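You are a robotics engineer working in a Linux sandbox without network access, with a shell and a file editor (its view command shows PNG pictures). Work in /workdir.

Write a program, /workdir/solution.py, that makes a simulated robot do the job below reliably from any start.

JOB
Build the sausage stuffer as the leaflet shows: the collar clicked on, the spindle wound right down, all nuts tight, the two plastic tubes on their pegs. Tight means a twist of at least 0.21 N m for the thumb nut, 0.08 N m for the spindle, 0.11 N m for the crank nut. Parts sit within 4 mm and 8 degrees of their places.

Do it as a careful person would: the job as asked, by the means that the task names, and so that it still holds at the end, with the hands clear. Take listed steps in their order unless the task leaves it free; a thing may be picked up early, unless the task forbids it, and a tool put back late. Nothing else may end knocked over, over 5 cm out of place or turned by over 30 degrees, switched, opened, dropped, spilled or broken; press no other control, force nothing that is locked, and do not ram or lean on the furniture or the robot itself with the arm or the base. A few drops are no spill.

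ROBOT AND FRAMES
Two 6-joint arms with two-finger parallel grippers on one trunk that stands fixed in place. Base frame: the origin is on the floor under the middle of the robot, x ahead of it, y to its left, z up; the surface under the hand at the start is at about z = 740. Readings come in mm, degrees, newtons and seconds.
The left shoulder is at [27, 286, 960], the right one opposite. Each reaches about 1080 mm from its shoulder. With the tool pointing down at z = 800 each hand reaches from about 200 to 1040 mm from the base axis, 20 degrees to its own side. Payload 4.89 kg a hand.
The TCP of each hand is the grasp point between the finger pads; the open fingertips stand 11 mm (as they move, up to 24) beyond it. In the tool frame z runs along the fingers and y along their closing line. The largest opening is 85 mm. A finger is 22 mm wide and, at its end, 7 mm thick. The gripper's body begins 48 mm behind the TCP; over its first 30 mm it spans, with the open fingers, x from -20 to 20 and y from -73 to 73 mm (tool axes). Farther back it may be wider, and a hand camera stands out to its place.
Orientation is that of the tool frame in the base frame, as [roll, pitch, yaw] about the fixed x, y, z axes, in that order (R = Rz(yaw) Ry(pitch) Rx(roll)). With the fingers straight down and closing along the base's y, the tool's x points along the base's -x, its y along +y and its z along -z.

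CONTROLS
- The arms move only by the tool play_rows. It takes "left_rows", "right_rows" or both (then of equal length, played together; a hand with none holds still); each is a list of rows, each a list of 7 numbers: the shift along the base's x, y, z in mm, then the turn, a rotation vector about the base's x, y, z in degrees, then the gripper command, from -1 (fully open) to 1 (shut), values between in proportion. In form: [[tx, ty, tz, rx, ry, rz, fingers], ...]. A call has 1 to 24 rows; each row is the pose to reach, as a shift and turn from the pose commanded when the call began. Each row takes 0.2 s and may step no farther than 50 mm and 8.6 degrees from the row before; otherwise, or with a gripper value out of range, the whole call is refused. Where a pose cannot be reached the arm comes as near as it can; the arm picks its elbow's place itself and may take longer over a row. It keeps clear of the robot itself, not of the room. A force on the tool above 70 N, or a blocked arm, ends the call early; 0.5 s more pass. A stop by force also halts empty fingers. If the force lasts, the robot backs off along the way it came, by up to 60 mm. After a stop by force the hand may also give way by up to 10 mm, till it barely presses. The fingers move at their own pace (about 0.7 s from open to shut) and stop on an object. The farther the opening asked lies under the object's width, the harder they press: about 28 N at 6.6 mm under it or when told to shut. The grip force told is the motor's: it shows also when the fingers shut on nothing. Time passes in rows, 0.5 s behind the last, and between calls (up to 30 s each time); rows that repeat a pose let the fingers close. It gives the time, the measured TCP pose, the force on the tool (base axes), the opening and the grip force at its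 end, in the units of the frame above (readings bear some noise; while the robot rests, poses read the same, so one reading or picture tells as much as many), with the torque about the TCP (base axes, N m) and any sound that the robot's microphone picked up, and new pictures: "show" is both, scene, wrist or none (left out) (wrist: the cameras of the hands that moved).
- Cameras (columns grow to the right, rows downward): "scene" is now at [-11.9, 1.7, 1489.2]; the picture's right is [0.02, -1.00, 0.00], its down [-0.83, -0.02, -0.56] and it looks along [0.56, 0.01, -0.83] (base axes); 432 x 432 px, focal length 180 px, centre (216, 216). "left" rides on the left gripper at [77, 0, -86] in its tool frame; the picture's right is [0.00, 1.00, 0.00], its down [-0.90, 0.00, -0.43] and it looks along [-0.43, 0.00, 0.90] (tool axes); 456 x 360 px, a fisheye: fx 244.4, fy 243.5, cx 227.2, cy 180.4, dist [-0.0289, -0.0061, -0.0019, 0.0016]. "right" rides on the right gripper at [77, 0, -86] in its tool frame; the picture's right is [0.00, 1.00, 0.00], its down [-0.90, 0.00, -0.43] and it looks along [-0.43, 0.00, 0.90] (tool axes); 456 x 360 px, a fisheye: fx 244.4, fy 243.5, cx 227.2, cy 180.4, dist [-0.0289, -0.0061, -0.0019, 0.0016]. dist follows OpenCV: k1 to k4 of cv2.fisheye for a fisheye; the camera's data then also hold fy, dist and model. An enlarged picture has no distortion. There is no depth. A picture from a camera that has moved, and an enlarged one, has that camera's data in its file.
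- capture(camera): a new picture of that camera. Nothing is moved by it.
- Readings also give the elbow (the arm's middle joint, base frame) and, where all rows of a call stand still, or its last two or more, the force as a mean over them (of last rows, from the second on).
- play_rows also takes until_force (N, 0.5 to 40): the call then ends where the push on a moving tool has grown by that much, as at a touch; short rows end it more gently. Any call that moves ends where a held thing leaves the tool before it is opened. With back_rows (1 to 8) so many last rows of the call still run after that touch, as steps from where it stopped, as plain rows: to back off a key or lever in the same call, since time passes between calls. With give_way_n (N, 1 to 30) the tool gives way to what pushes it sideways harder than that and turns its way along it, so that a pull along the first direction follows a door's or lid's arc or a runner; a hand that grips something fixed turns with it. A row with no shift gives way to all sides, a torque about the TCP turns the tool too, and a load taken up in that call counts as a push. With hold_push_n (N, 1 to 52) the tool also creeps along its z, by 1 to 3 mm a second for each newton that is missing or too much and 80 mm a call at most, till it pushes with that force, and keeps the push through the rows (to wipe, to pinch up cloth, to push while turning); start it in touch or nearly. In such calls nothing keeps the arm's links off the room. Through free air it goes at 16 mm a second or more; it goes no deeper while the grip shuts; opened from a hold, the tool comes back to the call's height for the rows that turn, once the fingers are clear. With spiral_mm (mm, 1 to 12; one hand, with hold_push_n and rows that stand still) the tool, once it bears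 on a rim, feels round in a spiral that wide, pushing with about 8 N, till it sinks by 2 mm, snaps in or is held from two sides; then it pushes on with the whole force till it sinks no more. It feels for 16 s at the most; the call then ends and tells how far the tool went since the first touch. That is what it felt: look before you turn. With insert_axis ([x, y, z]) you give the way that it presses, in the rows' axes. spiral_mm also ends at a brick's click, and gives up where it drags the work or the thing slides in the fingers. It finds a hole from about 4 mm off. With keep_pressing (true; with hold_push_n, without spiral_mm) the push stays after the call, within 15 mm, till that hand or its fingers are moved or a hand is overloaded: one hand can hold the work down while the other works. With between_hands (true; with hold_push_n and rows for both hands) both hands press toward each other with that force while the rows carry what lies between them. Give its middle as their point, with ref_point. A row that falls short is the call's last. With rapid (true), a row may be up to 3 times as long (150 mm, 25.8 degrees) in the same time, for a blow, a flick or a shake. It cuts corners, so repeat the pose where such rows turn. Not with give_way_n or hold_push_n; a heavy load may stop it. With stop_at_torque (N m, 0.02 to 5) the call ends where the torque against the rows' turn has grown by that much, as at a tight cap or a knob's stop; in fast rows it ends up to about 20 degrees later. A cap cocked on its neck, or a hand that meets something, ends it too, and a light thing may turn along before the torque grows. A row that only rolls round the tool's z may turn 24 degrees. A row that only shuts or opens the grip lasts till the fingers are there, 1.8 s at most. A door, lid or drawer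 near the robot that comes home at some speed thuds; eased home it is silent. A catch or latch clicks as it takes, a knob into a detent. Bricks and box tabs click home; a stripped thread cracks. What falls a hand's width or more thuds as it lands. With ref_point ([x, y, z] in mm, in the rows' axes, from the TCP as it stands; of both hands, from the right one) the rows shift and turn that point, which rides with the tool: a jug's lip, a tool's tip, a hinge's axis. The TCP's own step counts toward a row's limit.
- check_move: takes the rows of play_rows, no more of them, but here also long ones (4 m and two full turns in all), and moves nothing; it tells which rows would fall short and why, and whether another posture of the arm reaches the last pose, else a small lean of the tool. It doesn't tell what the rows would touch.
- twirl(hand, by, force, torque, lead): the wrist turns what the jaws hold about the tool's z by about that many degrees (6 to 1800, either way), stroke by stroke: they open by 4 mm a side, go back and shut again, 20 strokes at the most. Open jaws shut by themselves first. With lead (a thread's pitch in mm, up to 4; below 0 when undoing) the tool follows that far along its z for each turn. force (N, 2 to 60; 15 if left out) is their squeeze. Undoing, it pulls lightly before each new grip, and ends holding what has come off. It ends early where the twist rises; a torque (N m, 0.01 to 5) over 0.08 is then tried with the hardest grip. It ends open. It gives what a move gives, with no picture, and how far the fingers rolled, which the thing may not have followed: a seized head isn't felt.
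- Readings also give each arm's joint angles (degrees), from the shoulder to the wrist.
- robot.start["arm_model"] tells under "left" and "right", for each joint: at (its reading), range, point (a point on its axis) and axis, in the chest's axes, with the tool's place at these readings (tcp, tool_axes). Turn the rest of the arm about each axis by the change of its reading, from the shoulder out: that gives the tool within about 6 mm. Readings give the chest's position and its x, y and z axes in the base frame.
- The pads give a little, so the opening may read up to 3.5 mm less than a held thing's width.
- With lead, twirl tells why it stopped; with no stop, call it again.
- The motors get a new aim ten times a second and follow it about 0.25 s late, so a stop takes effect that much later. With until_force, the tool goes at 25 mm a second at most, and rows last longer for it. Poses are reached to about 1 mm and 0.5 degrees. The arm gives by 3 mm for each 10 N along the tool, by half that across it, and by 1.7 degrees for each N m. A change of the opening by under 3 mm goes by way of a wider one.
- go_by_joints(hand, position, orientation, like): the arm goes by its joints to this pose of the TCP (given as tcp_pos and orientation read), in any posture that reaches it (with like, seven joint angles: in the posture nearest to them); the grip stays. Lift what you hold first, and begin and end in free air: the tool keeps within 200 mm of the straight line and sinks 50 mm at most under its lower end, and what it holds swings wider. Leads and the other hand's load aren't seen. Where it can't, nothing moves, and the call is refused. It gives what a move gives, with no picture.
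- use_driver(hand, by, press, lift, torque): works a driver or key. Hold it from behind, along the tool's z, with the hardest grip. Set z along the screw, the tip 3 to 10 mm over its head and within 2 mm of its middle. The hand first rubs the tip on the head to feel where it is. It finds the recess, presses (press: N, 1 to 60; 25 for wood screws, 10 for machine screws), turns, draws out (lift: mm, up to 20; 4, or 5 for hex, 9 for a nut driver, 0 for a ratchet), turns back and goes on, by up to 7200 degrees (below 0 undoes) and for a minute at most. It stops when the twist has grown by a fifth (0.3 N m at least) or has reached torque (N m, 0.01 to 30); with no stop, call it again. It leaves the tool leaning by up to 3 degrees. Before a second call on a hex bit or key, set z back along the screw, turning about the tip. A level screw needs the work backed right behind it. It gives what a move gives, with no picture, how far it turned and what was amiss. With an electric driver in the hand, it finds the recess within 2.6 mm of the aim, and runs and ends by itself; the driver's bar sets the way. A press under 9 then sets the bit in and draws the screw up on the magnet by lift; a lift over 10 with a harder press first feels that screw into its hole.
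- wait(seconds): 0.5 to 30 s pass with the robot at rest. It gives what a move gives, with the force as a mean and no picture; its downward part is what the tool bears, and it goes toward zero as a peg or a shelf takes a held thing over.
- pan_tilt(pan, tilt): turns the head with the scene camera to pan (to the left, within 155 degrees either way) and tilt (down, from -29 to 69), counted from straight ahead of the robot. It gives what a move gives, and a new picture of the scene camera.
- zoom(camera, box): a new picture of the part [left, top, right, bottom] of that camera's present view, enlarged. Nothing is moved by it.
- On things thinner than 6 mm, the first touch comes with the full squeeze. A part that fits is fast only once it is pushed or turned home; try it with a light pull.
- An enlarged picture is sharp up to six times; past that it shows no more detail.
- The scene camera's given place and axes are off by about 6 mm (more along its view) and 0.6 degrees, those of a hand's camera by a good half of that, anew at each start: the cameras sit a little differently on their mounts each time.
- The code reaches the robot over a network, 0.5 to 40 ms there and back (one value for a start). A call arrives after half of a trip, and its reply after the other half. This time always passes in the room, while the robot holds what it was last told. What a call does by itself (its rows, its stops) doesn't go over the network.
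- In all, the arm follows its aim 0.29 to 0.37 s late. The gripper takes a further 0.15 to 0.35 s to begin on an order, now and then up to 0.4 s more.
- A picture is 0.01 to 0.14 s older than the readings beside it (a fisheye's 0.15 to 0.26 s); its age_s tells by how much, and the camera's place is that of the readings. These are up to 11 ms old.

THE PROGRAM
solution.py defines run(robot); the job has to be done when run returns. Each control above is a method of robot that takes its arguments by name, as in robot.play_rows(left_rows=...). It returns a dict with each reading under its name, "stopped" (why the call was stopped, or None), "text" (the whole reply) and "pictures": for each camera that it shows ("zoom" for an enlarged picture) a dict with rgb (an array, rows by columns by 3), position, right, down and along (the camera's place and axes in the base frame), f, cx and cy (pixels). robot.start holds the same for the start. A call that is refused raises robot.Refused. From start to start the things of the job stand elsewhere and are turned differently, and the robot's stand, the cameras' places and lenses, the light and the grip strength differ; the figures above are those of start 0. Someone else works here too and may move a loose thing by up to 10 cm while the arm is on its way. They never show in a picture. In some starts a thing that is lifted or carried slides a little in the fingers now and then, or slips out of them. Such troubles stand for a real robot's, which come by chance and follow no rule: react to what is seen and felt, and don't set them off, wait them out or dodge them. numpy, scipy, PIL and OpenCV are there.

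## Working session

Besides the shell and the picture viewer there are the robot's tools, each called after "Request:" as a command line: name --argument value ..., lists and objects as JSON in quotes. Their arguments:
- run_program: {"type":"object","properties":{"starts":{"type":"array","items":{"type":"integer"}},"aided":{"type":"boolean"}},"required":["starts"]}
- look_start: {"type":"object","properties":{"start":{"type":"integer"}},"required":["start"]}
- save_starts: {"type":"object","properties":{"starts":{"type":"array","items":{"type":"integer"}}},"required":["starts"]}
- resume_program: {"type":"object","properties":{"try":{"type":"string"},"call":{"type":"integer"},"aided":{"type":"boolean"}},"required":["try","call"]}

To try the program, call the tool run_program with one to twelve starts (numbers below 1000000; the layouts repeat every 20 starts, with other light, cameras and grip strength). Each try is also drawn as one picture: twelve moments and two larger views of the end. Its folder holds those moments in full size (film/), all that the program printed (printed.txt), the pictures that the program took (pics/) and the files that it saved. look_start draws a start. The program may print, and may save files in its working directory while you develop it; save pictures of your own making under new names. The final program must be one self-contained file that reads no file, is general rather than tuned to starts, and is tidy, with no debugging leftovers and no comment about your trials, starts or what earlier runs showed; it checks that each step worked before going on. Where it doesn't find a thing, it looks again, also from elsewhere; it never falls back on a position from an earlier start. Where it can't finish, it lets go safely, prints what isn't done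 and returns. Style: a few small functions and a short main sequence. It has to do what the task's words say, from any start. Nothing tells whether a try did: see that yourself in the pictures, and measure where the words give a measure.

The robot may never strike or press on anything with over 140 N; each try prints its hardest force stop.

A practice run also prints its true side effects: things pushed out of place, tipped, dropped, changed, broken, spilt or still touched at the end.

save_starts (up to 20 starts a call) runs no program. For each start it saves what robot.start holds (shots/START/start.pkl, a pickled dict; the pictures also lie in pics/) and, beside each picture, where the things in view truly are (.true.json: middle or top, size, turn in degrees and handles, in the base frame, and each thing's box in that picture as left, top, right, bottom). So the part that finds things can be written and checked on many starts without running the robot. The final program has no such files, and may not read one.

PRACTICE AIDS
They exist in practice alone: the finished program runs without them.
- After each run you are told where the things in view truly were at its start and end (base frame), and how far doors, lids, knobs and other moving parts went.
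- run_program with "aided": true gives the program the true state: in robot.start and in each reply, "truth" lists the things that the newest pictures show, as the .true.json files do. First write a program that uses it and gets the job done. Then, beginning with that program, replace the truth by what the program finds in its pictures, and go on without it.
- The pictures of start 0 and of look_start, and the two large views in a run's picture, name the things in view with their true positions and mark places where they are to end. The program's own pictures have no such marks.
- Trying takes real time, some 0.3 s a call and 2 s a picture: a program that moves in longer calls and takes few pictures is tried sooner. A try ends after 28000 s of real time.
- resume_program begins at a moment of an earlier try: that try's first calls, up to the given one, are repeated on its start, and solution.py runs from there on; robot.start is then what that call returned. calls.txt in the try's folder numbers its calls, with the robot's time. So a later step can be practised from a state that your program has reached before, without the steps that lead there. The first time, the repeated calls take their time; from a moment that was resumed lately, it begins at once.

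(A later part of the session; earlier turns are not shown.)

```bash
cd /workdir && ls && cat dev/x_stress2.py && wc -l src/*.py && awk 'length>120' src/*.py; head -c 600 solution.py; tail -60 solution.py
```

```text
build.py
dev
dev.py
lg.sh
mont.py
ov.sh
pics
py.sh
runs
shots
solution.py
src
src_033
src_bak_0
src_bak_1
start0
v
_follow=Hand.follow; _drops={}; _dice=[]
def follow(self,poses):
    import sys
    if not _dice: _dice.append(np.random.default_rng([int(self.lens['rgb'].sum()),7]))
    rng,part=_dice[0],self.load
    if part and sys._getframe(1).f_code.co_name=='hover' and len(poses)>6 and id(part) not in _drops:
        _drops[id(part)]=1
        if rng.random()<{BARREL:.6,FORK:.7,COLLAR:.7,PLATE:.4,SEAL:.4,PISTON:.25,STEEL_TUBE:.2}.get(part.model,0):
            n=len(poses); k=rng.integers(n//2-1,n-1)
            if part.model is COLLAR and rng.random()<.5: k=n-2
            origin,head,tail=self.pose,poses[:k],[*poses[k:k+3],poses[-1],poses[-1]][:3]
            if len(head)>20: self.play(head[:-8]); origin,head=head[-9],head[-8:]
            rows=self.rows(origin,[*head,*tail])
            self.asked=min(self.held+12,85)
            for r in next(iter(rows.values()))[len(head):]: r[6]=float(1-self.asked/42.5)
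            self.read(self.robot.play_rows(**rows))
            log('FORCED DROP',part.name,k,len(poses),'at',apply(inv(STATE['bench'].base.pose),(head[-1]@part.in_hand)[:3,3]))
            part.last_seen,self.load=self.pose@part.in_hand,None
            raise Trouble('it has slipped out of the fingers')
    _follow(self,poses)
Hand.follow=follow
  246 src/a_geometry.py
   64 src/b_parts.py
  147 src/c_vision.py
  177 src/d_finding.py
  289 src/e_robot.py
  164 src/f_things.py
  214 src/g_bench.py
  177 src/h_choosing.py
  389 src/i_work.py
 1867 total
"""Builds the sausage stuffer of the leaflet.

Every part is known as a small solid model. The head camera finds the parts, the hand cameras
fit the models' edges to measure them on the table, in the fingers and in place, and each
grip and each insertion is chosen for its clearance and checked by touch and by sight.
"""
import bisect
import contextlib
import dataclasses
import functools
import heapq
import itertools
import math

import cv2
import numpy as np
from scipy.spatial import KDTree
from scipy.spatial.transform import Rotation

inv, norm = np.linalg.inv, np.linalg.norm


# ------------_install=install; SNAPS={}
_approach=approach
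def approach(bench,part,places):
    r=_approach(bench,part,places); T=part.pose@r[1].pose
    log('grip cost %.1f lean %.0f open %.0f back %d room %.0f'%(r[1].cost,angle(T[:3,2],-UP),r[1].opening,r[2],12/np.exp(crowding(bench.terrain(part),T,r[1].opening,r[1].width)/3)),r[0].name); return r
_hover=hover
def hover(bench,hand,places):
    r=_hover(bench,hand,places); log('place',r.pose[:3,3],'final' if r.final else 'ASIDE %.0f'%r.cost,'lean %.0f'%angle(hand.pose[:3,2],-UP),'misfit %.1f %.1f'%r.misfit(held_pose(hand))); return r
_feed=feed
def feed(hand,place):
    r=_feed(hand,place); log('fed to %.1f'%place.height(held_pose(hand))); return r
_find=Bench.find
def find(self,part,rests,views,clues,middle,reach):
    _find(self,part,rests,views,clues,middle,reach)
    if not any(m is CLUTTER for m,_ in self.unsure): log('SEARCH',part.name,middle,reach,'->',apply(part.pose,part.model.middle),'tilt %.0f'%angle(part.pose[:3,2],UP))
Bench.find=find
_coloured=coloured
def coloured(*a):
    r=_coloured(*a)
    if not r: log('NOT COLOURED')
    return r
ATTEMPTS=OPT.get('attempts',ATTEMPTS)
class Enough(BaseException): pass
def install(bench,part):
    k=bench.parts.index(part)
    if k<OPT.get('first',0) or k in OPT.get('skip',()): return True
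    if k not in SNAPS: SNAPS[k]=dict(n=STATE['n']+OPT.get('call',0),state=snapshot(bench),start={k:v for k,v in STATE['start'].items() if k!='truth'})
    if k>OPT.get('last',99): raise Enough
    t,c=STATE['t'],time.process_time(); log('=====',k,part.name)
    try: r=_install(bench,part)
    except Exception:
        import traceback; log('CRASH',traceback.format_exc()); raise
    if part.pose is not None:
        e=inv(seats(bench,part)[0].pose)@part.pose
        log('done' if r else 'FAILED',part.name,e[:3,3],'tilt %.1f'%angle(e[:3,2],UP),'%.0fs cpu %.0f'%(STATE['t']-t,time.process_time()-c))
    return r or OPT.get('goon',False)
_prepare=prepare
def prepare(bench):
    STATE['bench']=bench
    if 'state' in OPT: restore(bench,OPT['state'])
    else: _prepare(bench)
    if 'lost' in OPT: p=bench.parts[OPT['first']]; p.last_seen,p.pose,p.tries=shift(*OPT['lost']),None,1
    log('prepared cpu %.0f rss %d'%(time.process_time(),__import__('resource').getrusage(0).ru_maxrss//1024))
_run=run
def run(robot):
    import traceback
    spy=Spy(robot); spy.start=dict(robot.start)
    if 'state' in OPT:
        spy.start.update(arm_model=OPT['arm_model'],pictures={})
        for n in ('left','right'):
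            T=shift(*spy.start[n+'_tcp_pos'])@turn('xyz',*spy.start[n+'_orientation'])@OPT['mount'][n]
            spy.start['pictures'][n]={**OPT['lens'][n],'rgb':np.zeros((360,456,3),np.uint8),'position':T[:3,3],'right':T[:3,0],'down':T[:3,1],'along':T[:3,2]}
    STATE['start']={**spy.start,'pictures':{n:{k:v for k,v in p.items() if k!='rgb'} for n,p in spy.start['pictures'].items()}}
    try: _run(spy)
    except Enough: pass
    except Exception as e:
        tb=traceback.extract_tb(e.__traceback__)
        print('CRASH',repr(e)[:300],[(f.name,f.lineno) for f in tb][-6:]); log('CRASH',traceback.format_exc())
    dump(); pickle.dump(SNAPS,open('snaps.pkl','wb'))
    print('t %.0f cpu %.0f rss %d'%(STATE['t'],time.process_time(),__import__('resource').getrusage(0).ru_maxrss//1024))
```

Request:
run_program --starts '[1,3,5,6,7,9,10,12,15,16]' --aided true

```text
start 1: the program ran to its end; ended at 975 s after 554 calls; force stops 0; side effects: none; picture: runs/037_start1/film.png
truly, at the start (base frame, mm): stuffer base middle [664.0, -137.0, 825.0], turned -87.0 degrees; stuffer barrel middle [722.0, 66.0, 790.0], turned -87.0 degrees; steel tube middle [535.0, 26.0, 766.0], turned -87.0 degrees; locking fork middle [644.0, 52.0, 777.0], turned -87.0 degrees; piston middle [728.0, 216.0, 794.0], turned -87.0 degrees; piston seal middle [512.0, 227.0, 760.0], turned 85.0 degrees; seal plate middle [624.0, 211.0, 765.0], turned -87.0 degrees; stuffer bridge middle [685.0, -370.0, 765.0], turned -90.0 degrees; spacer middle [760.0, -300.0, 810.0], turned -90.0 degrees; washer middle [615.0, -300.0, 757.0], turned -90.0 degrees; white tube middle [761.0, -410.0, 790.0], turned 40.0 degrees; spacer middle [760.0, -355.0, 810.0], turned -90.0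 degrees; washer middle [615.0, -355.0, 757.0], turned -90.0 degrees; black tube middle [729.0, -495.0, 790.0], turned -13.0 degrees; crank middle [837.0, -529.0, 763.0], turned 100.0 degrees; stem collar middle [476.0, 86.0, 755.0], turned -15.0 degrees
truly, at the end (base frame, mm): stuffer base middle [664.0, -137.0, 825.0], turned -87.0 degrees; stuffer barrel middle [651.0, -138.0, 798.0], turned -87.0 degrees; steel tube middle [570.0, -142.0, 773.0], turned -90.0 degrees; locking fork middle [606.0, -139.0, 785.0], turned 93.0 degrees; piston middle [665.0, -138.0, 806.0], turned -126.0 degrees; piston seal middle [665.0, -137.0, 772.0], turned 85.0 degrees; seal plate middle [665.0, -138.0, 786.0], turned -173.0 degrees; stuffer bridge middle [685.0, -370.0, 765.0], turned -90.0 degrees; spacer middle [760.0, -300.0, 810.0], turned -90.0 degrees; washer middle [615.0, -300.0, 757.0], turned -90.0 degrees; white tube middle [761.0, -410.0, 790.0], turned 40.0 degrees; spacer middle [760.0, -355.0, 810.0], turned -90.0 degrees; washer middle [615.0, -355.0, 757.0], turned -90.0 degrees; black tube middle [729.0, -495.0, 790.0], turned -13.0 degrees; crank middle [837.0, -529.0, 763.0], turned 100.0 degrees; stem collar middle [665.0, -138.0, 802.0], turned -61.0 degrees
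Trouble with the barrel: it has slipped out of the fingers.
Trouble with the steel tube: it has slipped out of the fingers.
Trouble with the fork: it has slipped out of the fingers.
Trouble with the collar: it has slipped out of the fingers.
Trouble with the collar: there is no room to grip it.
Trouble with the collar: there is no room to grip it.
Trouble with the collar: there is no room to grip it.
Not done: collar, spacer, spacer, bridge, washer, washer, thumb nut, thumb nut, spindle, crank, crank nut, white tube, black tube
t 975 cpu 128 rss 355

start 3: the program ran to its end; ended at 686 s after 394 calls; force stops 0; side effects: none; picture: runs/037_start3/film.png
truly, at the start (base frame, mm): stuffer base middle [680.0, -180.0, 825.0], turned -90.0 degrees; stuffer barrel middle [716.0, 19.0, 790.0], turned -95.0 degrees; steel tube middle [524.0, 4.0, 766.0], turned -95.0 degrees; locking fork middle [636.0, 15.0, 777.0], turned -95.0 degrees; piston middle [741.0, 167.0, 794.0], turned -95.0 degrees; piston seal middle [511.0, -161.0, 744.0], turned -107.0 degrees; seal plate middle [637.0, 175.0, 765.0], turned -95.0 degrees; stuffer bridge middle [685.0, -420.0, 765.0], turned -90.0 degrees; spacer middle [760.0, -350.0, 810.0], turned -90.0 degrees; washer middle [615.0, -350.0, 757.0], turned -90.0 degrees; white tube middle [792.0, -490.0, 790.0], turned -94.0 degrees; spacer middle [760.0, -405.0, 810.0], turned -90.0 degrees; washer middle [615.0, -405.0, 757.0], turned -90.0 degrees; black tube middle [702.0, -672.0, 782.0], turned 54.0 degrees; crank middle [538.0, -356.0, 771.0], turned -84.0 degrees; stem collar middle [583.0, 61.0, 755.0], turned 88.0 degrees
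truly, at the end (base frame, mm): stuffer base middle [680.0, -180.0, 825.0], turned -90.0 degrees; stuffer barrel middle [668.0, -180.0, 798.0], turned -88.0 degrees; steel tube middle [587.0, -183.0, 773.0], turned -89.0 degrees; locking fork middle [622.0, -181.0, 785.0], turned 91.0 degrees; piston middle [681.0, -181.0, 806.0], turned -64.0 degrees; piston seal middle [681.0, -181.0, 772.0], turned -150.0 degrees; seal plate middle [681.0, -180.0, 786.0], turned -124.0 degrees; stuffer bridge middle [685.0, -420.0, 765.0], turned -90.0 degrees; spacer middle [760.0, -350.0, 810.0], turned -90.0 degrees; washer middle [615.0, -350.0, 757.0], turned -90.0 degrees; white tube middle [792.0, -490.0, 790.0], turned -94.0 degrees; spacer middle [760.0, -405.0, 810.0], turned -90.0 degrees; washer middle [615.0, -405.0, 757.0], turned -90.0 degrees; black tube middle [702.0, -672.0, 782.0], turned 54.0 degrees; crank middle [538.0, -356.0, 771.0], turned -84.0 degrees; stem collar middle [681.0, -181.0, 802.0], turned 118.0 degrees
Trouble with the barrel: it has slipped out of the fingers.
Trouble with the fork: it has slipped out of the fingers.
Trouble with the seal: it has slipped out of the fingers.
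t 686 cpu 95 rss 303

start 5: the program ran to its end; ended at 560 s after 269 calls; force stops 0; side effects: none; picture: runs/037_start5/film.png
truly, at the start (base frame, mm): stuffer base middle [592.0, -26.0, 825.0], turned -90.0 degrees; stuffer barrel middle [686.0, 171.0, 790.0], turned -89.0 degrees; steel tube middle [497.0, 139.0, 766.0], turned -89.0 degrees; locking fork middle [608.0, 160.0, 777.0], turned -89.0 degrees; piston middle [698.0, 321.0, 794.0], turned -89.0 degrees; piston seal middle [441.0, 308.0, 758.0], turned 60.0 degrees; seal plate middle [566.0, 357.0, 764.0], turned -169.0 degrees; stuffer bridge middle [591.0, -298.0, 765.0], turned 45.0 degrees; spacer middle [710.0, -200.0, 810.0], turned -90.0 degrees; washer middle [565.0, -200.0, 757.0], turned -90.0 degrees; white tube middle [710.0, -340.0, 790.0], turned -90.0 degrees; spacer middle [710.0, -255.0, 810.0], turned -90.0 degrees; washer middle [565.0, -255.0, 757.0], turned -90.0 degrees; black tube middle [602.0, -507.0, 782.0], turned -1.0 degrees; crank middle [763.0, -435.0, 763.0], turned 88.0 degrees; stem collar middle [401.0, 209.0, 747.0], turned -162.0 degrees
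truly, at the end (base frame, mm): stuffer base middle [592.0, -26.0, 825.0], turned -90.0 degrees; stuffer barrel middle [585.0, -19.0, 803.0], turned -132.0 degrees; steel tube middle [497.0, 139.0, 766.0], turned -89.0 degrees; locking fork middle [608.0, 160.0, 777.0], turned -89.0 degrees; piston middle [698.0, 321.0, 794.0], turned -89.0 degrees; piston seal middle [441.0, 308.0, 758.0], turned 60.0 degrees; seal plate middle [566.0, 357.0, 764.0], turned -169.0 degrees; stuffer bridge middle [591.0, -298.0, 765.0], turned 45.0 degrees; spacer middle [710.0, -200.0, 810.0], turned -99.0 degrees; washer middle [565.0, -200.0, 757.0], turned -90.0 degrees; white tube middle [710.0, -340.0, 790.0], turned -90.0 degrees; spacer middle [709.0, -255.0, 810.0], turned -105.0 degrees; washer middle [565.0, -255.0, 757.0], turned -90.0 degrees; black tube middle [602.0, -507.0, 782.0], turned -1.0 degrees; crank middle [763.0, -435.0, 763.0], turned 88.0 degrees; stem collar middle [401.0, 209.0, 747.0], turned -162.0 degrees
Trouble with the barrel: it has slipped out of the fingers.
Not done: barrel, steel tube, fork, piston, seal, seal plate, collar, spacer, spacer, bridge, washer, washer, thumb nut, thumb nut, spindle, crank, crank nut, white tube, black tube
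t 560 cpu 91 rss 310

start 6: the program ran to its end; ended at 1172 s after 673 calls; force stops 0; side effects: none; picture: runs/037_start6/film.png
truly, at the start (base frame, mm): stuffer base middle [506.0, -63.0, 825.0], turned -89.0 degrees; stuffer barrel middle [580.0, 121.0, 790.0], turned -89.0 degrees; steel tube middle [391.0, 89.0, 766.0], turned -89.0 degrees; locking fork middle [501.0, 110.0, 777.0], turned -89.0 degrees; piston middle [592.0, 271.0, 794.0], turned -89.0 degrees; piston seal middle [329.0, 324.0, 753.0], turned 90.0 degrees; seal plate middle [474.0, 364.0, 754.0], turned 102.0 degrees; stuffer bridge middle [535.0, -320.0, 765.0], turned -90.0 degrees; spacer middle [610.0, -250.0, 810.0], turned -90.0 degrees; washer middle [465.0, -250.0, 757.0], turned -90.0 degrees; white tube middle [564.0, -459.0, 790.0], turned 128.0 degrees; spacer middle [610.0, -305.0, 810.0], turned -90.0 degrees; washer middle [465.0, -305.0, 757.0], turned -90.0 degrees; black tube middle [633.0, -475.0, 790.0], turned -10.0 degrees; crank middle [445.0, -431.0, 779.0], turned 69.0 degrees; stem collar middle [323.0, 219.0, 755.0], turned -97.0 degrees
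truly, at the end (base frame, mm): stuffer base middle [506.0, -63.0, 825.0], turned -89.0 degrees; stuffer barrel middle [493.0, -64.0, 798.0], turned -89.0 degrees; steel tube middle [413.0, -66.0, 773.0], turned -89.0 degrees; locking fork middle [449.0, -64.0, 785.0], turned 91.0 degrees; piston middle [506.0, -63.0, 806.0], turned 167.0 degrees; piston seal middle [507.0, -63.0, 772.0], turned -62.0 degrees; seal plate middle [506.0, -62.0, 786.0], turned 84.0 degrees; stuffer bridge middle [535.0, -320.0, 765.0], turned -90.0 degrees; spacer middle [610.0, -250.0, 810.0], turned -90.0 degrees; washer middle [465.0, -250.0, 757.0], turned -90.0 degrees; white tube middle [564.0, -459.0, 790.0], turned 128.0 degrees; spacer middle [610.0, -305.0, 810.0], turned -90.0 degrees; washer middle [465.0, -305.0, 757.0], turned -90.0 degrees; black tube middle [633.0, -475.0, 790.0], turned -10.0 degrees; crank middle [445.0, -431.0, 779.0], turned 69.0 degrees; stem collar middle [495.0, -32.0, 793.0], turned -158.0 degrees
Trouble with the barrel: it has slipped out of the fingers.
Trouble with the fork: it has slipped out of the fingers.
Trouble with the collar: it has slipped out of the fingers.
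Trouble with the collar: the fingers missed it.
Trouble with the collar: there is no room to grip it.
Trouble with the collar: there is no room to grip it.
Trouble with the collar: it is nowhere to be seen.
Trouble with the collar: there is no room to grip it.
Trouble with the collar: there is no room to grip it.
Not done: collar, spacer, spacer, bridge, washer, washer, thumb nut, thumb nut, spindle, crank, crank nut, white tube, black tube
t 1172 cpu 146 rss 361

start 7: the program ran to its end; ended at 837 s after 484 calls; force stops 0; side effects: none; picture: runs/037_start7/film.png
truly, at the start (base frame, mm): stuffer base middle [580.0, 20.0, 825.0], turned -90.0 degrees; stuffer barrel middle [634.0, 220.0, 790.0], turned -90.0 degrees; steel tube middle [444.0, 190.0, 766.0], turned -90.0 degrees; locking fork middle [555.0, 210.0, 777.0], turned -90.0 degrees; piston middle [647.0, 370.0, 794.0], turned -90.0 degrees; piston seal middle [397.0, 429.0, 753.0], turned -137.0 degrees; seal plate middle [543.0, 370.0, 765.0], turned -90.0 degrees; stuffer bridge middle [655.0, -416.0, 749.0], turned -179.0 degrees; spacer middle [660.0, -150.0, 810.0], turned -90.0 degrees; washer middle [515.0, -150.0, 757.0], turned -90.0 degrees; white tube middle [602.0, -288.0, 790.0], turned 139.0 degrees; spacer middle [660.0, -205.0, 810.0], turned -90.0 degrees; washer middle [515.0, -205.0, 757.0], turned -90.0 degrees; black tube middle [690.0, -350.0, 790.0], turned 73.0 degrees; crank middle [754.0, -305.0, 763.0], turned 83.0 degrees; stem collar middle [364.0, 291.0, 751.0], turned -129.0 degrees
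truly, at the end (base frame, mm): stuffer base middle [580.0, 20.0, 825.0], turned -90.0 degrees; stuffer barrel middle [567.0, 20.0, 798.0], turned -89.0 degrees; steel tube middle [486.0, 19.0, 773.0], turned -89.0 degrees; locking fork middle [523.0, 19.0, 785.0], turned 90.0 degrees; piston middle [580.0, 20.0, 806.0], turned -28.0 degrees; piston seal middle [581.0, 20.0, 772.0], turned 97.0 degrees; seal plate middle [580.0, 20.0, 786.0], turned -152.0 degrees; stuffer bridge middle [655.0, -416.0, 749.0], turned -179.0 degrees; spacer middle [660.0, -150.0, 810.0], turned -90.0 degrees; washer middle [515.0, -150.0, 757.0], turned -90.0 degrees; white tube middle [602.0, -288.0, 790.0], turned 139.0 degrees; spacer middle [660.0, -205.0, 810.0], turned -90.0 degrees; washer middle [515.0, -205.0, 757.0], turned -90.0 degrees; black tube middle [690.0, -350.0, 790.0], turned 73.0 degrees; crank middle [754.0, -305.0, 763.0], turned 83.0 degrees; stem collar middle [580.0, 20.0, 802.0], turned -108.0 degrees
Trouble with the barrel: it has slipped out of the fingers.
Trouble with the barrel: it has slipped out of the fingers.
Trouble with the steel tube: it has slipped out of the fingers.
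Trouble with the seal: it has slipped out of the fingers.
t 837 cpu 121 rss 319

start 9: the program ran to its end; ended at 420 s after 222 calls; force stops 0; side effects: none; picture: runs/037_start9/film.png
truly, at the start (base frame, mm): stuffer base middle [560.0, -17.0, 825.0], turned -94.0 degrees; stuffer barrel middle [626.0, 179.0, 790.0], turned -88.0 degrees; steel tube middle [438.0, 141.0, 766.0], turned -88.0 degrees; locking fork middle [548.0, 165.0, 777.0], turned -88.0 degrees; piston middle [633.0, 329.0, 794.0], turned -88.0 degrees; piston seal middle [404.0, 415.0, 749.0], turned 128.0 degrees; seal plate middle [523.0, 341.0, 764.0], turned 8.0 degrees; stuffer bridge middle [584.0, -232.0, 765.0], turned 95.0 degrees; spacer middle [660.0, -200.0, 810.0], turned -90.0 degrees; washer middle [515.0, -200.0, 757.0], turned -90.0 degrees; white tube middle [628.0, -412.0, 790.0], turned -164.0 degrees; spacer middle [660.0, -255.0, 810.0], turned -90.0 degrees; washer middle [515.0, -255.0, 757.0], turned -90.0 degrees; black tube middle [724.0, -495.0, 751.0], turned 39.0 degrees; crank middle [759.0, -342.0, 763.0], turned 109.0 degrees; stem collar middle [391.0, 238.0, 755.0], turned -75.0 degrees
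truly, at the end (base frame, mm): stuffer base middle [560.0, -17.0, 825.0], turned -94.0 degrees; stuffer barrel middle [540.0, -34.0, 803.0], turned -23.0 degrees; steel tube middle [438.0, 141.0, 766.0], turned -88.0 degrees; locking fork middle [548.0, 165.0, 777.0], turned -88.0 degrees; piston middle [633.0, 329.0, 794.0], turned -88.0 degrees; piston seal middle [404.0, 415.0, 749.0], turned 128.0 degrees; seal plate middle [523.0, 341.0, 764.0], turned 8.0 degrees; stuffer bridge middle [455.0, -269.0, 757.0], turned -30.0 degrees; spacer middle [660.0, -200.0, 810.0], turned -90.0 degrees; washer middle [515.0, -200.0, 757.0], turned -90.0 degrees; white tube middle [628.0, -412.0, 790.0], turned -164.0 degrees; spacer middle [660.0, -255.0, 810.0], turned -90.0 degrees; washer middle [515.0, -255.0, 757.0], turned -90.0 degrees; black tube middle [724.0, -495.0, 751.0], turned 39.0 degrees; crank middle [759.0, -342.0, 763.0], turned 109.0 degrees; stem collar middle [391.0, 238.0, 755.0], turned -75.0 degrees
Trouble with the barrel: it has slipped out of the fingers.
Trouble with the barrel: the fingers missed it.
Trouble with the barrel: the fingers met something on the way to it.
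Trouble with the barrel: there is no room to grip it.
Trouble with the barrel: the fingers met something on the way to it.
Trouble with the barrel: there is no room to grip it.
Not done: barrel, steel tube, fork, piston, seal, seal plate, collar, spacer, spacer, bridge, washer, washer, thumb nut, thumb nut, spindle, crank, crank nut, white tube, black tube
t 420 cpu 92 rss 300

start 10: the program ran to its end; ended at 350 s after 199 calls; force stops 0; side effects: none; picture: runs/037_start10/film.png
truly, at the start (base frame, mm): stuffer base middle [554.0, -96.0, 825.0], turned -92.0 degrees; stuffer barrel middle [634.0, 120.0, 790.0], turned -90.0 degrees; steel tube middle [444.0, 90.0, 766.0], turned -90.0 degrees; locking fork middle [555.0, 110.0, 777.0], turned -90.0 degrees; piston middle [647.0, 270.0, 794.0], turned -90.0 degrees; piston seal middle [391.0, 355.0, 749.0], turned -154.0 degrees; seal plate middle [543.0, 270.0, 765.0], turned -90.0 degrees; stuffer bridge middle [585.0, -320.0, 765.0], turned -90.0 degrees; spacer middle [660.0, -250.0, 810.0], turned -90.0 degrees; washer middle [515.0, -250.0, 757.0], turned -90.0 degrees; white tube middle [672.0, -359.0, 790.0], turned -139.0 degrees; spacer middle [660.0, -305.0, 810.0], turned -90.0 degrees; washer middle [515.0, -305.0, 757.0], turned -90.0 degrees; black tube middle [673.0, -556.0, 751.0], turned -4.0 degrees; crank middle [478.0, -477.0, 771.0], turned 170.0 degrees; stem collar middle [346.0, 147.0, 747.0], turned -173.0 degrees
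truly, at the end (base frame, mm): stuffer base middle [554.0, -96.0, 825.0], turned -92.0 degrees; stuffer barrel middle [721.0, -48.0, 779.0], turned 32.0 degrees; steel tube middle [444.0, 90.0, 766.0], turned -90.0 degrees; locking fork middle [555.0, 110.0, 777.0], turned -90.0 degrees; piston middle [647.0, 270.0, 794.0], turned -90.0 degrees; piston seal middle [391.0, 355.0, 749.0], turned -154.0 degrees; seal plate middle [543.0, 270.0, 765.0], turned -90.0 degrees; stuffer bridge middle [585.0, -320.0, 765.0], turned -90.0 degrees; spacer middle [660.0, -250.0, 810.0], turned -90.0 degrees; washer middle [515.0, -250.0, 757.0], turned -90.0 degrees; white tube middle [672.0, -359.0, 790.0], turned -139.0 degrees; spacer middle [660.0, -305.0, 810.0], turned -90.0 degrees; washer middle [515.0, -305.0, 757.0], turned -90.0 degrees; black tube middle [673.0, -556.0, 751.0], turned -4.0 degrees; crank middle [478.0, -477.0, 771.0], turned 170.0 degrees; stem collar middle [346.0, 147.0, 747.0], turned -173.0 degrees
Trouble with the barrel: it has slipped out of the fingers.
Trouble with the barrel: the fingers missed it.
Trouble with the barrel: the fingers missed it.
Trouble with the barrel: the fingers missed it.
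Trouble with the barrel: the fingers missed it.
Trouble with the barrel: the fingers missed it.
Not done: barrel, steel tube, fork, piston, seal, seal plate, collar, spacer, spacer, bridge, washer, washer, thumb nut, thumb nut, spindle, crank, crank nut, white tube, black tube
t 350 cpu 74 rss 289

start 12: the program ran to its end; ended at 1489 s after 837 calls; force stops 0; side effects: none; picture: runs/037_start12/film.png
truly, at the start (base frame, mm): stuffer base middle [483.0, -76.0, 825.0], turned 84.0 degrees; stuffer barrel middle [621.0, 115.0, 790.0], turned -93.0 degrees; steel tube middle [430.0, 94.0, 766.0], turned -93.0 degrees; locking fork middle [542.0, 109.0, 777.0], turned -93.0 degrees; piston middle [641.0, 265.0, 794.0], turned -93.0 degrees; piston seal middle [372.0, 285.0, 755.0], turned -66.0 degrees; seal plate middle [527.0, 281.0, 765.0], turned -58.0 degrees; stuffer bridge middle [597.0, -294.0, 765.0], turned 93.0 degrees; spacer middle [660.0, -250.0, 810.0], turned -90.0 degrees; washer middle [515.0, -250.0, 757.0], turned -90.0 degrees; white tube middle [767.0, -387.0, 752.0], turned 98.0 degrees; spacer middle [660.0, -305.0, 810.0], turned -90.0 degrees; washer middle [515.0, -305.0, 757.0], turned -90.0 degrees; black tube middle [629.0, -465.0, 790.0], turned 10.0 degrees; crank middle [729.0, -515.0, 763.0], turned -55.0 degrees; stem collar middle [401.0, 196.0, 755.0], turned -82.0 degrees
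truly, at the end (base frame, mm): stuffer base middle [483.0, -76.0, 825.0], turned 84.0 degrees; stuffer barrel middle [497.0, -78.0, 798.0], turned 82.0 degrees; steel tube middle [577.0, -90.0, 773.0], turned 82.0 degrees; locking fork middle [541.0, -84.0, 785.0], turned -96.0 degrees; piston middle [486.0, -77.0, 806.0], turned -159.0 degrees; piston seal middle [485.0, -77.0, 772.0], turned -144.0 degrees; seal plate middle [461.0, -78.0, 813.0], turned -76.0 degrees; stuffer bridge middle [597.0, -294.0, 765.0], turned 93.0 degrees; spacer middle [660.0, -250.0, 810.0], turned -90.0 degrees; washer middle [515.0, -250.0, 757.0], turned -90.0 degrees; white tube middle [767.0, -387.0, 752.0], turned 98.0 degrees; spacer middle [660.0, -305.0, 810.0], turned -90.0 degrees; washer middle [515.0, -305.0, 757.0], turned -90.0 degrees; black tube middle [629.0, -465.0, 790.0], turned 10.0 degrees; crank middle [729.0, -515.0, 763.0], turned -55.0 degrees; stem collar middle [401.0, 196.0, 755.0], turned -82.0 degrees
Trouble with the barrel: it has slipped out of the fingers.
Trouble with the steel tube: it has swung in the fingers.
Trouble with the fork: it has slipped out of the fingers.
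Trouble with the seal: it has slipped out of the fingers.
Trouble with the seal plate: it has slipped out of the fingers.
Trouble with the seal plate: it is nowhere to be seen.
Trouble with the seal plate: it is nowhere to be seen.
Trouble with the seal plate: there is no room to grip it.
Trouble with the seal plate: it is nowhere to be seen.
Trouble with the seal plate: there is no room to grip it.
Trouble with the seal plate: there is no room to grip it.
Not done: seal plate, collar, spacer, spacer, bridge, washer, washer, thumb nut, thumb nut, spindle, crank, crank nut, white tube, black tube
t 1489 cpu 150 rss 365

start 15: the program ran to its end; ended at 1186 s after 670 calls; force stops 0; side effects: none; picture: runs/037_start15/film.png
truly, at the start (base frame, mm): stuffer base middle [568.0, -139.0, 825.0], turned -91.0 degrees; stuffer barrel middle [634.0, 70.0, 790.0], turned -90.0 degrees; steel tube middle [444.0, 40.0, 766.0], turned -90.0 degrees; locking fork middle [555.0, 60.0, 777.0], turned -90.0 degrees; piston middle [647.0, 220.0, 794.0], turned -90.0 degrees; piston seal middle [379.0, 202.0, 754.0], turned -120.0 degrees; seal plate middle [463.0, 317.0, 753.0], turned 96.0 degrees; stuffer bridge middle [516.0, -584.0, 749.0], turned 7.0 degrees; spacer middle [660.0, -300.0, 810.0], turned -90.0 degrees; washer middle [515.0, -300.0, 757.0], turned -90.0 degrees; white tube middle [668.0, -413.0, 790.0], turned -155.0 degrees; spacer middle [660.0, -355.0, 810.0], turned -90.0 degrees; washer middle [515.0, -355.0, 757.0], turned -90.0 degrees; black tube middle [660.0, -510.0, 790.0], turned -90.0 degrees; crank middle [392.0, -309.0, 771.0], turned 179.0 degrees; stem collar middle [426.0, 91.0, 755.0], turned 116.0 degrees
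truly, at the end (base frame, mm): stuffer base middle [568.0, -139.0, 825.0], turned -91.0 degrees; stuffer barrel middle [556.0, -138.0, 798.0], turned -92.0 degrees; steel tube middle [475.0, -135.0, 773.0], turned -93.0 degrees; locking fork middle [511.0, -137.0, 785.0], turned -91.0 degrees; piston middle [570.0, -140.0, 806.0], turned 165.0 degrees; piston seal middle [569.0, -139.0, 772.0], turned 149.0 degrees; seal plate middle [569.0, -140.0, 786.0], turned -38.0 degrees; stuffer bridge middle [516.0, -584.0, 749.0], turned 7.0 degrees; spacer middle [660.0, -300.0, 810.0], turned -90.0 degrees; washer middle [515.0, -300.0, 757.0], turned -90.0 degrees; white tube middle [668.0, -413.0, 790.0], turned -155.0 degrees; spacer middle [660.0, -355.0, 810.0], turned -90.0 degrees; washer middle [515.0, -355.0, 757.0], turned -90.0 degrees; black tube middle [660.0, -510.0, 790.0], turned -90.0 degrees; crank middle [392.0, -309.0, 771.0], turned 179.0 degrees; stem collar middle [566.0, -136.0, 853.0], turned 79.0 degrees
Trouble with the barrel: it has slipped out of the fingers.
Trouble with the steel tube: it has been moved.
Trouble with the seal plate: the left hand was stopped: stopped in row 16 (left hand): the held thing left the tool; the commanded pose is now the measured one.
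Trouble with the seal plate: it has slipped out of the fingers.
Trouble with the collar: it has slipped out of the fingers.
Trouble with the collar: there is no room to grip it.
Trouble with the collar: there is no room to grip it.
Trouble with the collar: it has slipped out of the fingers.
Trouble with the collar: there is no room to grip it.
Trouble with the collar: it is nowhere to be seen.
Trouble with the collar: it is nowhere to be seen.
Not done: collar, spacer, spacer, bridge, washer, washer, thumb nut, thumb nut, spindle, crank, crank nut, white tube, black tube
t 1186 cpu 139 rss 377

start 16: the program ran to its end; ended at 797 s after 459 calls; force stops 0; side effects: none; picture: runs/037_start16/film.png
truly, at the start (base frame, mm): stuffer base middle [515.0, -66.0, 825.0], turned -85.0 degrees; stuffer barrel middle [582.0, 129.0, 790.0], turned -90.0 degrees; steel tube middle [393.0, 99.0, 766.0], turned -90.0 degrees; locking fork middle [504.0, 119.0, 777.0], turned -90.0 degrees; piston middle [595.0, 279.0, 794.0], turned -90.0 degrees; piston seal middle [346.0, 363.0, 750.0], turned -84.0 degrees; seal plate middle [491.0, 279.0, 765.0], turned -90.0 degrees; stuffer bridge middle [696.0, -452.0, 749.0], turned -111.0 degrees; spacer middle [610.0, -250.0, 810.0], turned -90.0 degrees; washer middle [465.0, -250.0, 757.0], turned -90.0 degrees; white tube middle [593.0, -368.0, 790.0], turned 21.0 degrees; spacer middle [610.0, -305.0, 810.0], turned -90.0 degrees; washer middle [465.0, -305.0, 757.0], turned -90.0 degrees; black tube middle [554.0, -562.0, 782.0], turned -40.0 degrees; crank middle [422.0, -522.0, 763.0], turned 158.0 degrees; stem collar middle [376.0, 269.0, 755.0], turned -98.0 degrees
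truly, at the end (base frame, mm): stuffer base middle [515.0, -66.0, 825.0], turned -85.0 degrees; stuffer barrel middle [502.0, -67.0, 798.0], turned -83.0 degrees; steel tube middle [422.0, -76.0, 773.0], turned -83.0 degrees; locking fork middle [458.0, -71.0, 785.0], turned -85.0 degrees; piston middle [515.0, -65.0, 806.0], turned 157.0 degrees; piston seal middle [515.0, -65.0, 772.0], turned -113.0 degrees; seal plate middle [516.0, -65.0, 786.0], turned 144.0 degrees; stuffer bridge middle [696.0, -452.0, 749.0], turned -111.0 degrees; spacer middle [610.0, -250.0, 810.0], turned -90.0 degrees; washer middle [465.0, -250.0, 757.0], turned -90.0 degrees; white tube middle [593.0, -368.0, 790.0], turned 21.0 degrees; spacer middle [610.0, -305.0, 810.0], turned -90.0 degrees; washer middle [465.0, -305.0, 757.0], turned -90.0 degrees; black tube middle [554.0, -562.0, 782.0], turned -40.0 degrees; crank middle [422.0, -522.0, 763.0], turned 158.0 degrees; stem collar middle [515.0, -65.0, 802.0], turned -65.0 degrees
Trouble with the barrel: it has slipped out of the fingers.
Trouble with the steel tube: it has slipped out of the fingers.
Trouble with the fork: it has slipped out of the fingers.
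t 796 cpu 117 rss 329
```

```bash
cd /workdir && for s in 5 9 10; do echo "=== $s"; grep -E "(done|FAILED|TROUBLE|NOT|SEARCH|FORCED|CRASH|grip cost|place|fed to|=====)" runs/037_start$s/log.txt | cut -c1-150 | head -50; done
```

```text
=== 5
  58   88.1 ===== 0 barrel
  68  124.2 grip cost 2.0 lean 0 open 18 back 35 room 12 left
  74  133.1 FORCED DROP barrel 9 17 at [ 53.5  80.7 197.4]
  74  133.1 TROUBLE hover it has slipped out of the fingers
  91  158.4 SEARCH barrel [591.8 -24.1 749.5] 130 -> [431.2 114.8 824.3] tilt 108
 107  185.0 SEARCH barrel [584.8 245.7 749.5] 300 -> [813.8 103.3 791.7] tilt 94
 122  212.7 SEARCH barrel [591.5 -25.1 749.5] 200 -> [ 783.5 -205.8  777.8] tilt 92
 139  241.2 SEARCH barrel [ 582.6 -303.9  749.5] 300 -> [ 780.6 -248.1  785.6] tilt 8
 147  258.6 grip cost 2.0 lean 7 open 18 back 35 room 12 right
 158  280.1 place [591.5 -25.1 755.5] final lean 0 misfit 0.2 0.3
 162  301.6 fed to 2.1
 175  327.0 grip cost 2.0 lean 5 open 18 back 35 room 12 left
 181  351.1 fed to 3.4
 192  371.3 grip cost 2.0 lean 5 open 18 back 35 room 12 left
 198  394.9 fed to 2.7
 216  422.7 SEARCH barrel [591.5 -25.1 749.5] 130 -> [585.5 -18.1 802.5] tilt 5
 224  438.9 grip cost 2.0 lean 5 open 18 back 35 room 12 left
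 230  462.7 fed to 3.8
 241  482.7 grip cost 2.0 lean 5 open 18 back 35 room 12 left
 247  506.5 fed to 3.5
 258  525.8 grip cost 2.0 lean 5 open 18 back 35 room 12 left
 264  549.5 fed to 3.9
 267  554.5 FAILED barrel [0. 0. 0.] tilt 0.0 466s cpu 54
=== 9
  58   84.6 ===== 0 barrel
  68  131.7 grip cost 2.0 lean 0 open 18 back 35 room 12 left
  74  140.8 FORCED DROP barrel 9 17 at [ 34.1  76.4 200.6]
  74  140.8 TROUBLE hover it has slipped out of the fingers
  91  166.2 SEARCH barrel [559.8 -16.1 748.6] 130 -> [ 696.8 -156.   835.6] tilt 98
 110  200.6 SEARCH barrel [524.  250.2 748.6] 300 -> [612.8  -9.1 820.1] tilt 91
 118  220.5 grip cost 10.0 lean 46 open 18 back 35 room 8 left
 121  224.6 TROUBLE take the fingers missed it
 139  251.4 SEARCH barrel [614.5 -52.8 748.6] 130 -> [554.2 -29.4 796.1] tilt 94
 148  274.5 grip cost 11.5 lean 62 open 12 back 45 room 2 left
 150  276.9 TROUBLE take the fingers met something on the way to it
 162  300.6 TROUBLE approach there is no room to grip it
 170  319.5 grip cost 2.0 lean 0 open 44 back 35 room 3 right
 181  336.2 place [ 453.7 -269.4  746.6] ASIDE 14 lean 0 misfit 0.4 0.2
 183  339.2 fed to 0.4
 195  362.7 TROUBLE approach there is no room to grip it
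 206  388.4 grip cost 11.5 lean 61 open 12 back 35 room 1 left
 208  390.4 TROUBLE take the fingers met something on the way to it
 220  414.6 TROUBLE approach there is no room to grip it
 222  420.2 FAILED barrel [ -7.3 -56.7  67.7] tilt 106.0 336s cpu 49
=== 10
  58   89.3 ===== 0 barrel
  68  134.5 grip cost 2.0 lean 0 open 18 back 35 room 12 left
  77  146.3 place [650.9 111.7 747.5] ASIDE 11 lean 0 misfit 0.2 0.1
  79  149.6 fed to 0.2
  89  165.6 grip cost 2.0 lean 0 open 18 back 35 room 12 left
  95  175.0 FORCED DROP barrel 9 17 at [ 49.4  88.1 199.2]
  95  175.0 TROUBLE hover it has slipped out of the fingers
 112  200.3 SEARCH barrel [553.6 -95.4 749.7] 130 -> [685.9   1.7 768.8] tilt 91
 120  217.5 grip cost 10.0 lean 44 open 18 back 35 room 12 left
 123  221.7 TROUBLE take the fingers missed it
 134  239.2 grip cost 10.0 lean 46 open 18 back 35 room 12 left
 137  244.1 TROUBLE take the fingers missed it
 148  262.1 grip cost 10.0 lean 45 open 18 back 35 room 12 left
 151  266.6 TROUBLE take the fingers missed it
 162  285.9 grip cost 10.0 lean 46 open 18 back 35 room 12 left
 165  290.4 TROUBLE take the fingers missed it
 183  316.7 SEARCH barrel [724.6 -65.8 749.7] 130 -> [717.9 -40.4 784.2] tilt 90
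 191  335.5 grip cost 10.0 lean 45 open 18 back 35 room 12 left
 194  339.9 TROUBLE take the fingers missed it
 197  343.9 FAILED barrel [167.7  17.2  28.8] tilt 89.9 255s cpu 29
```

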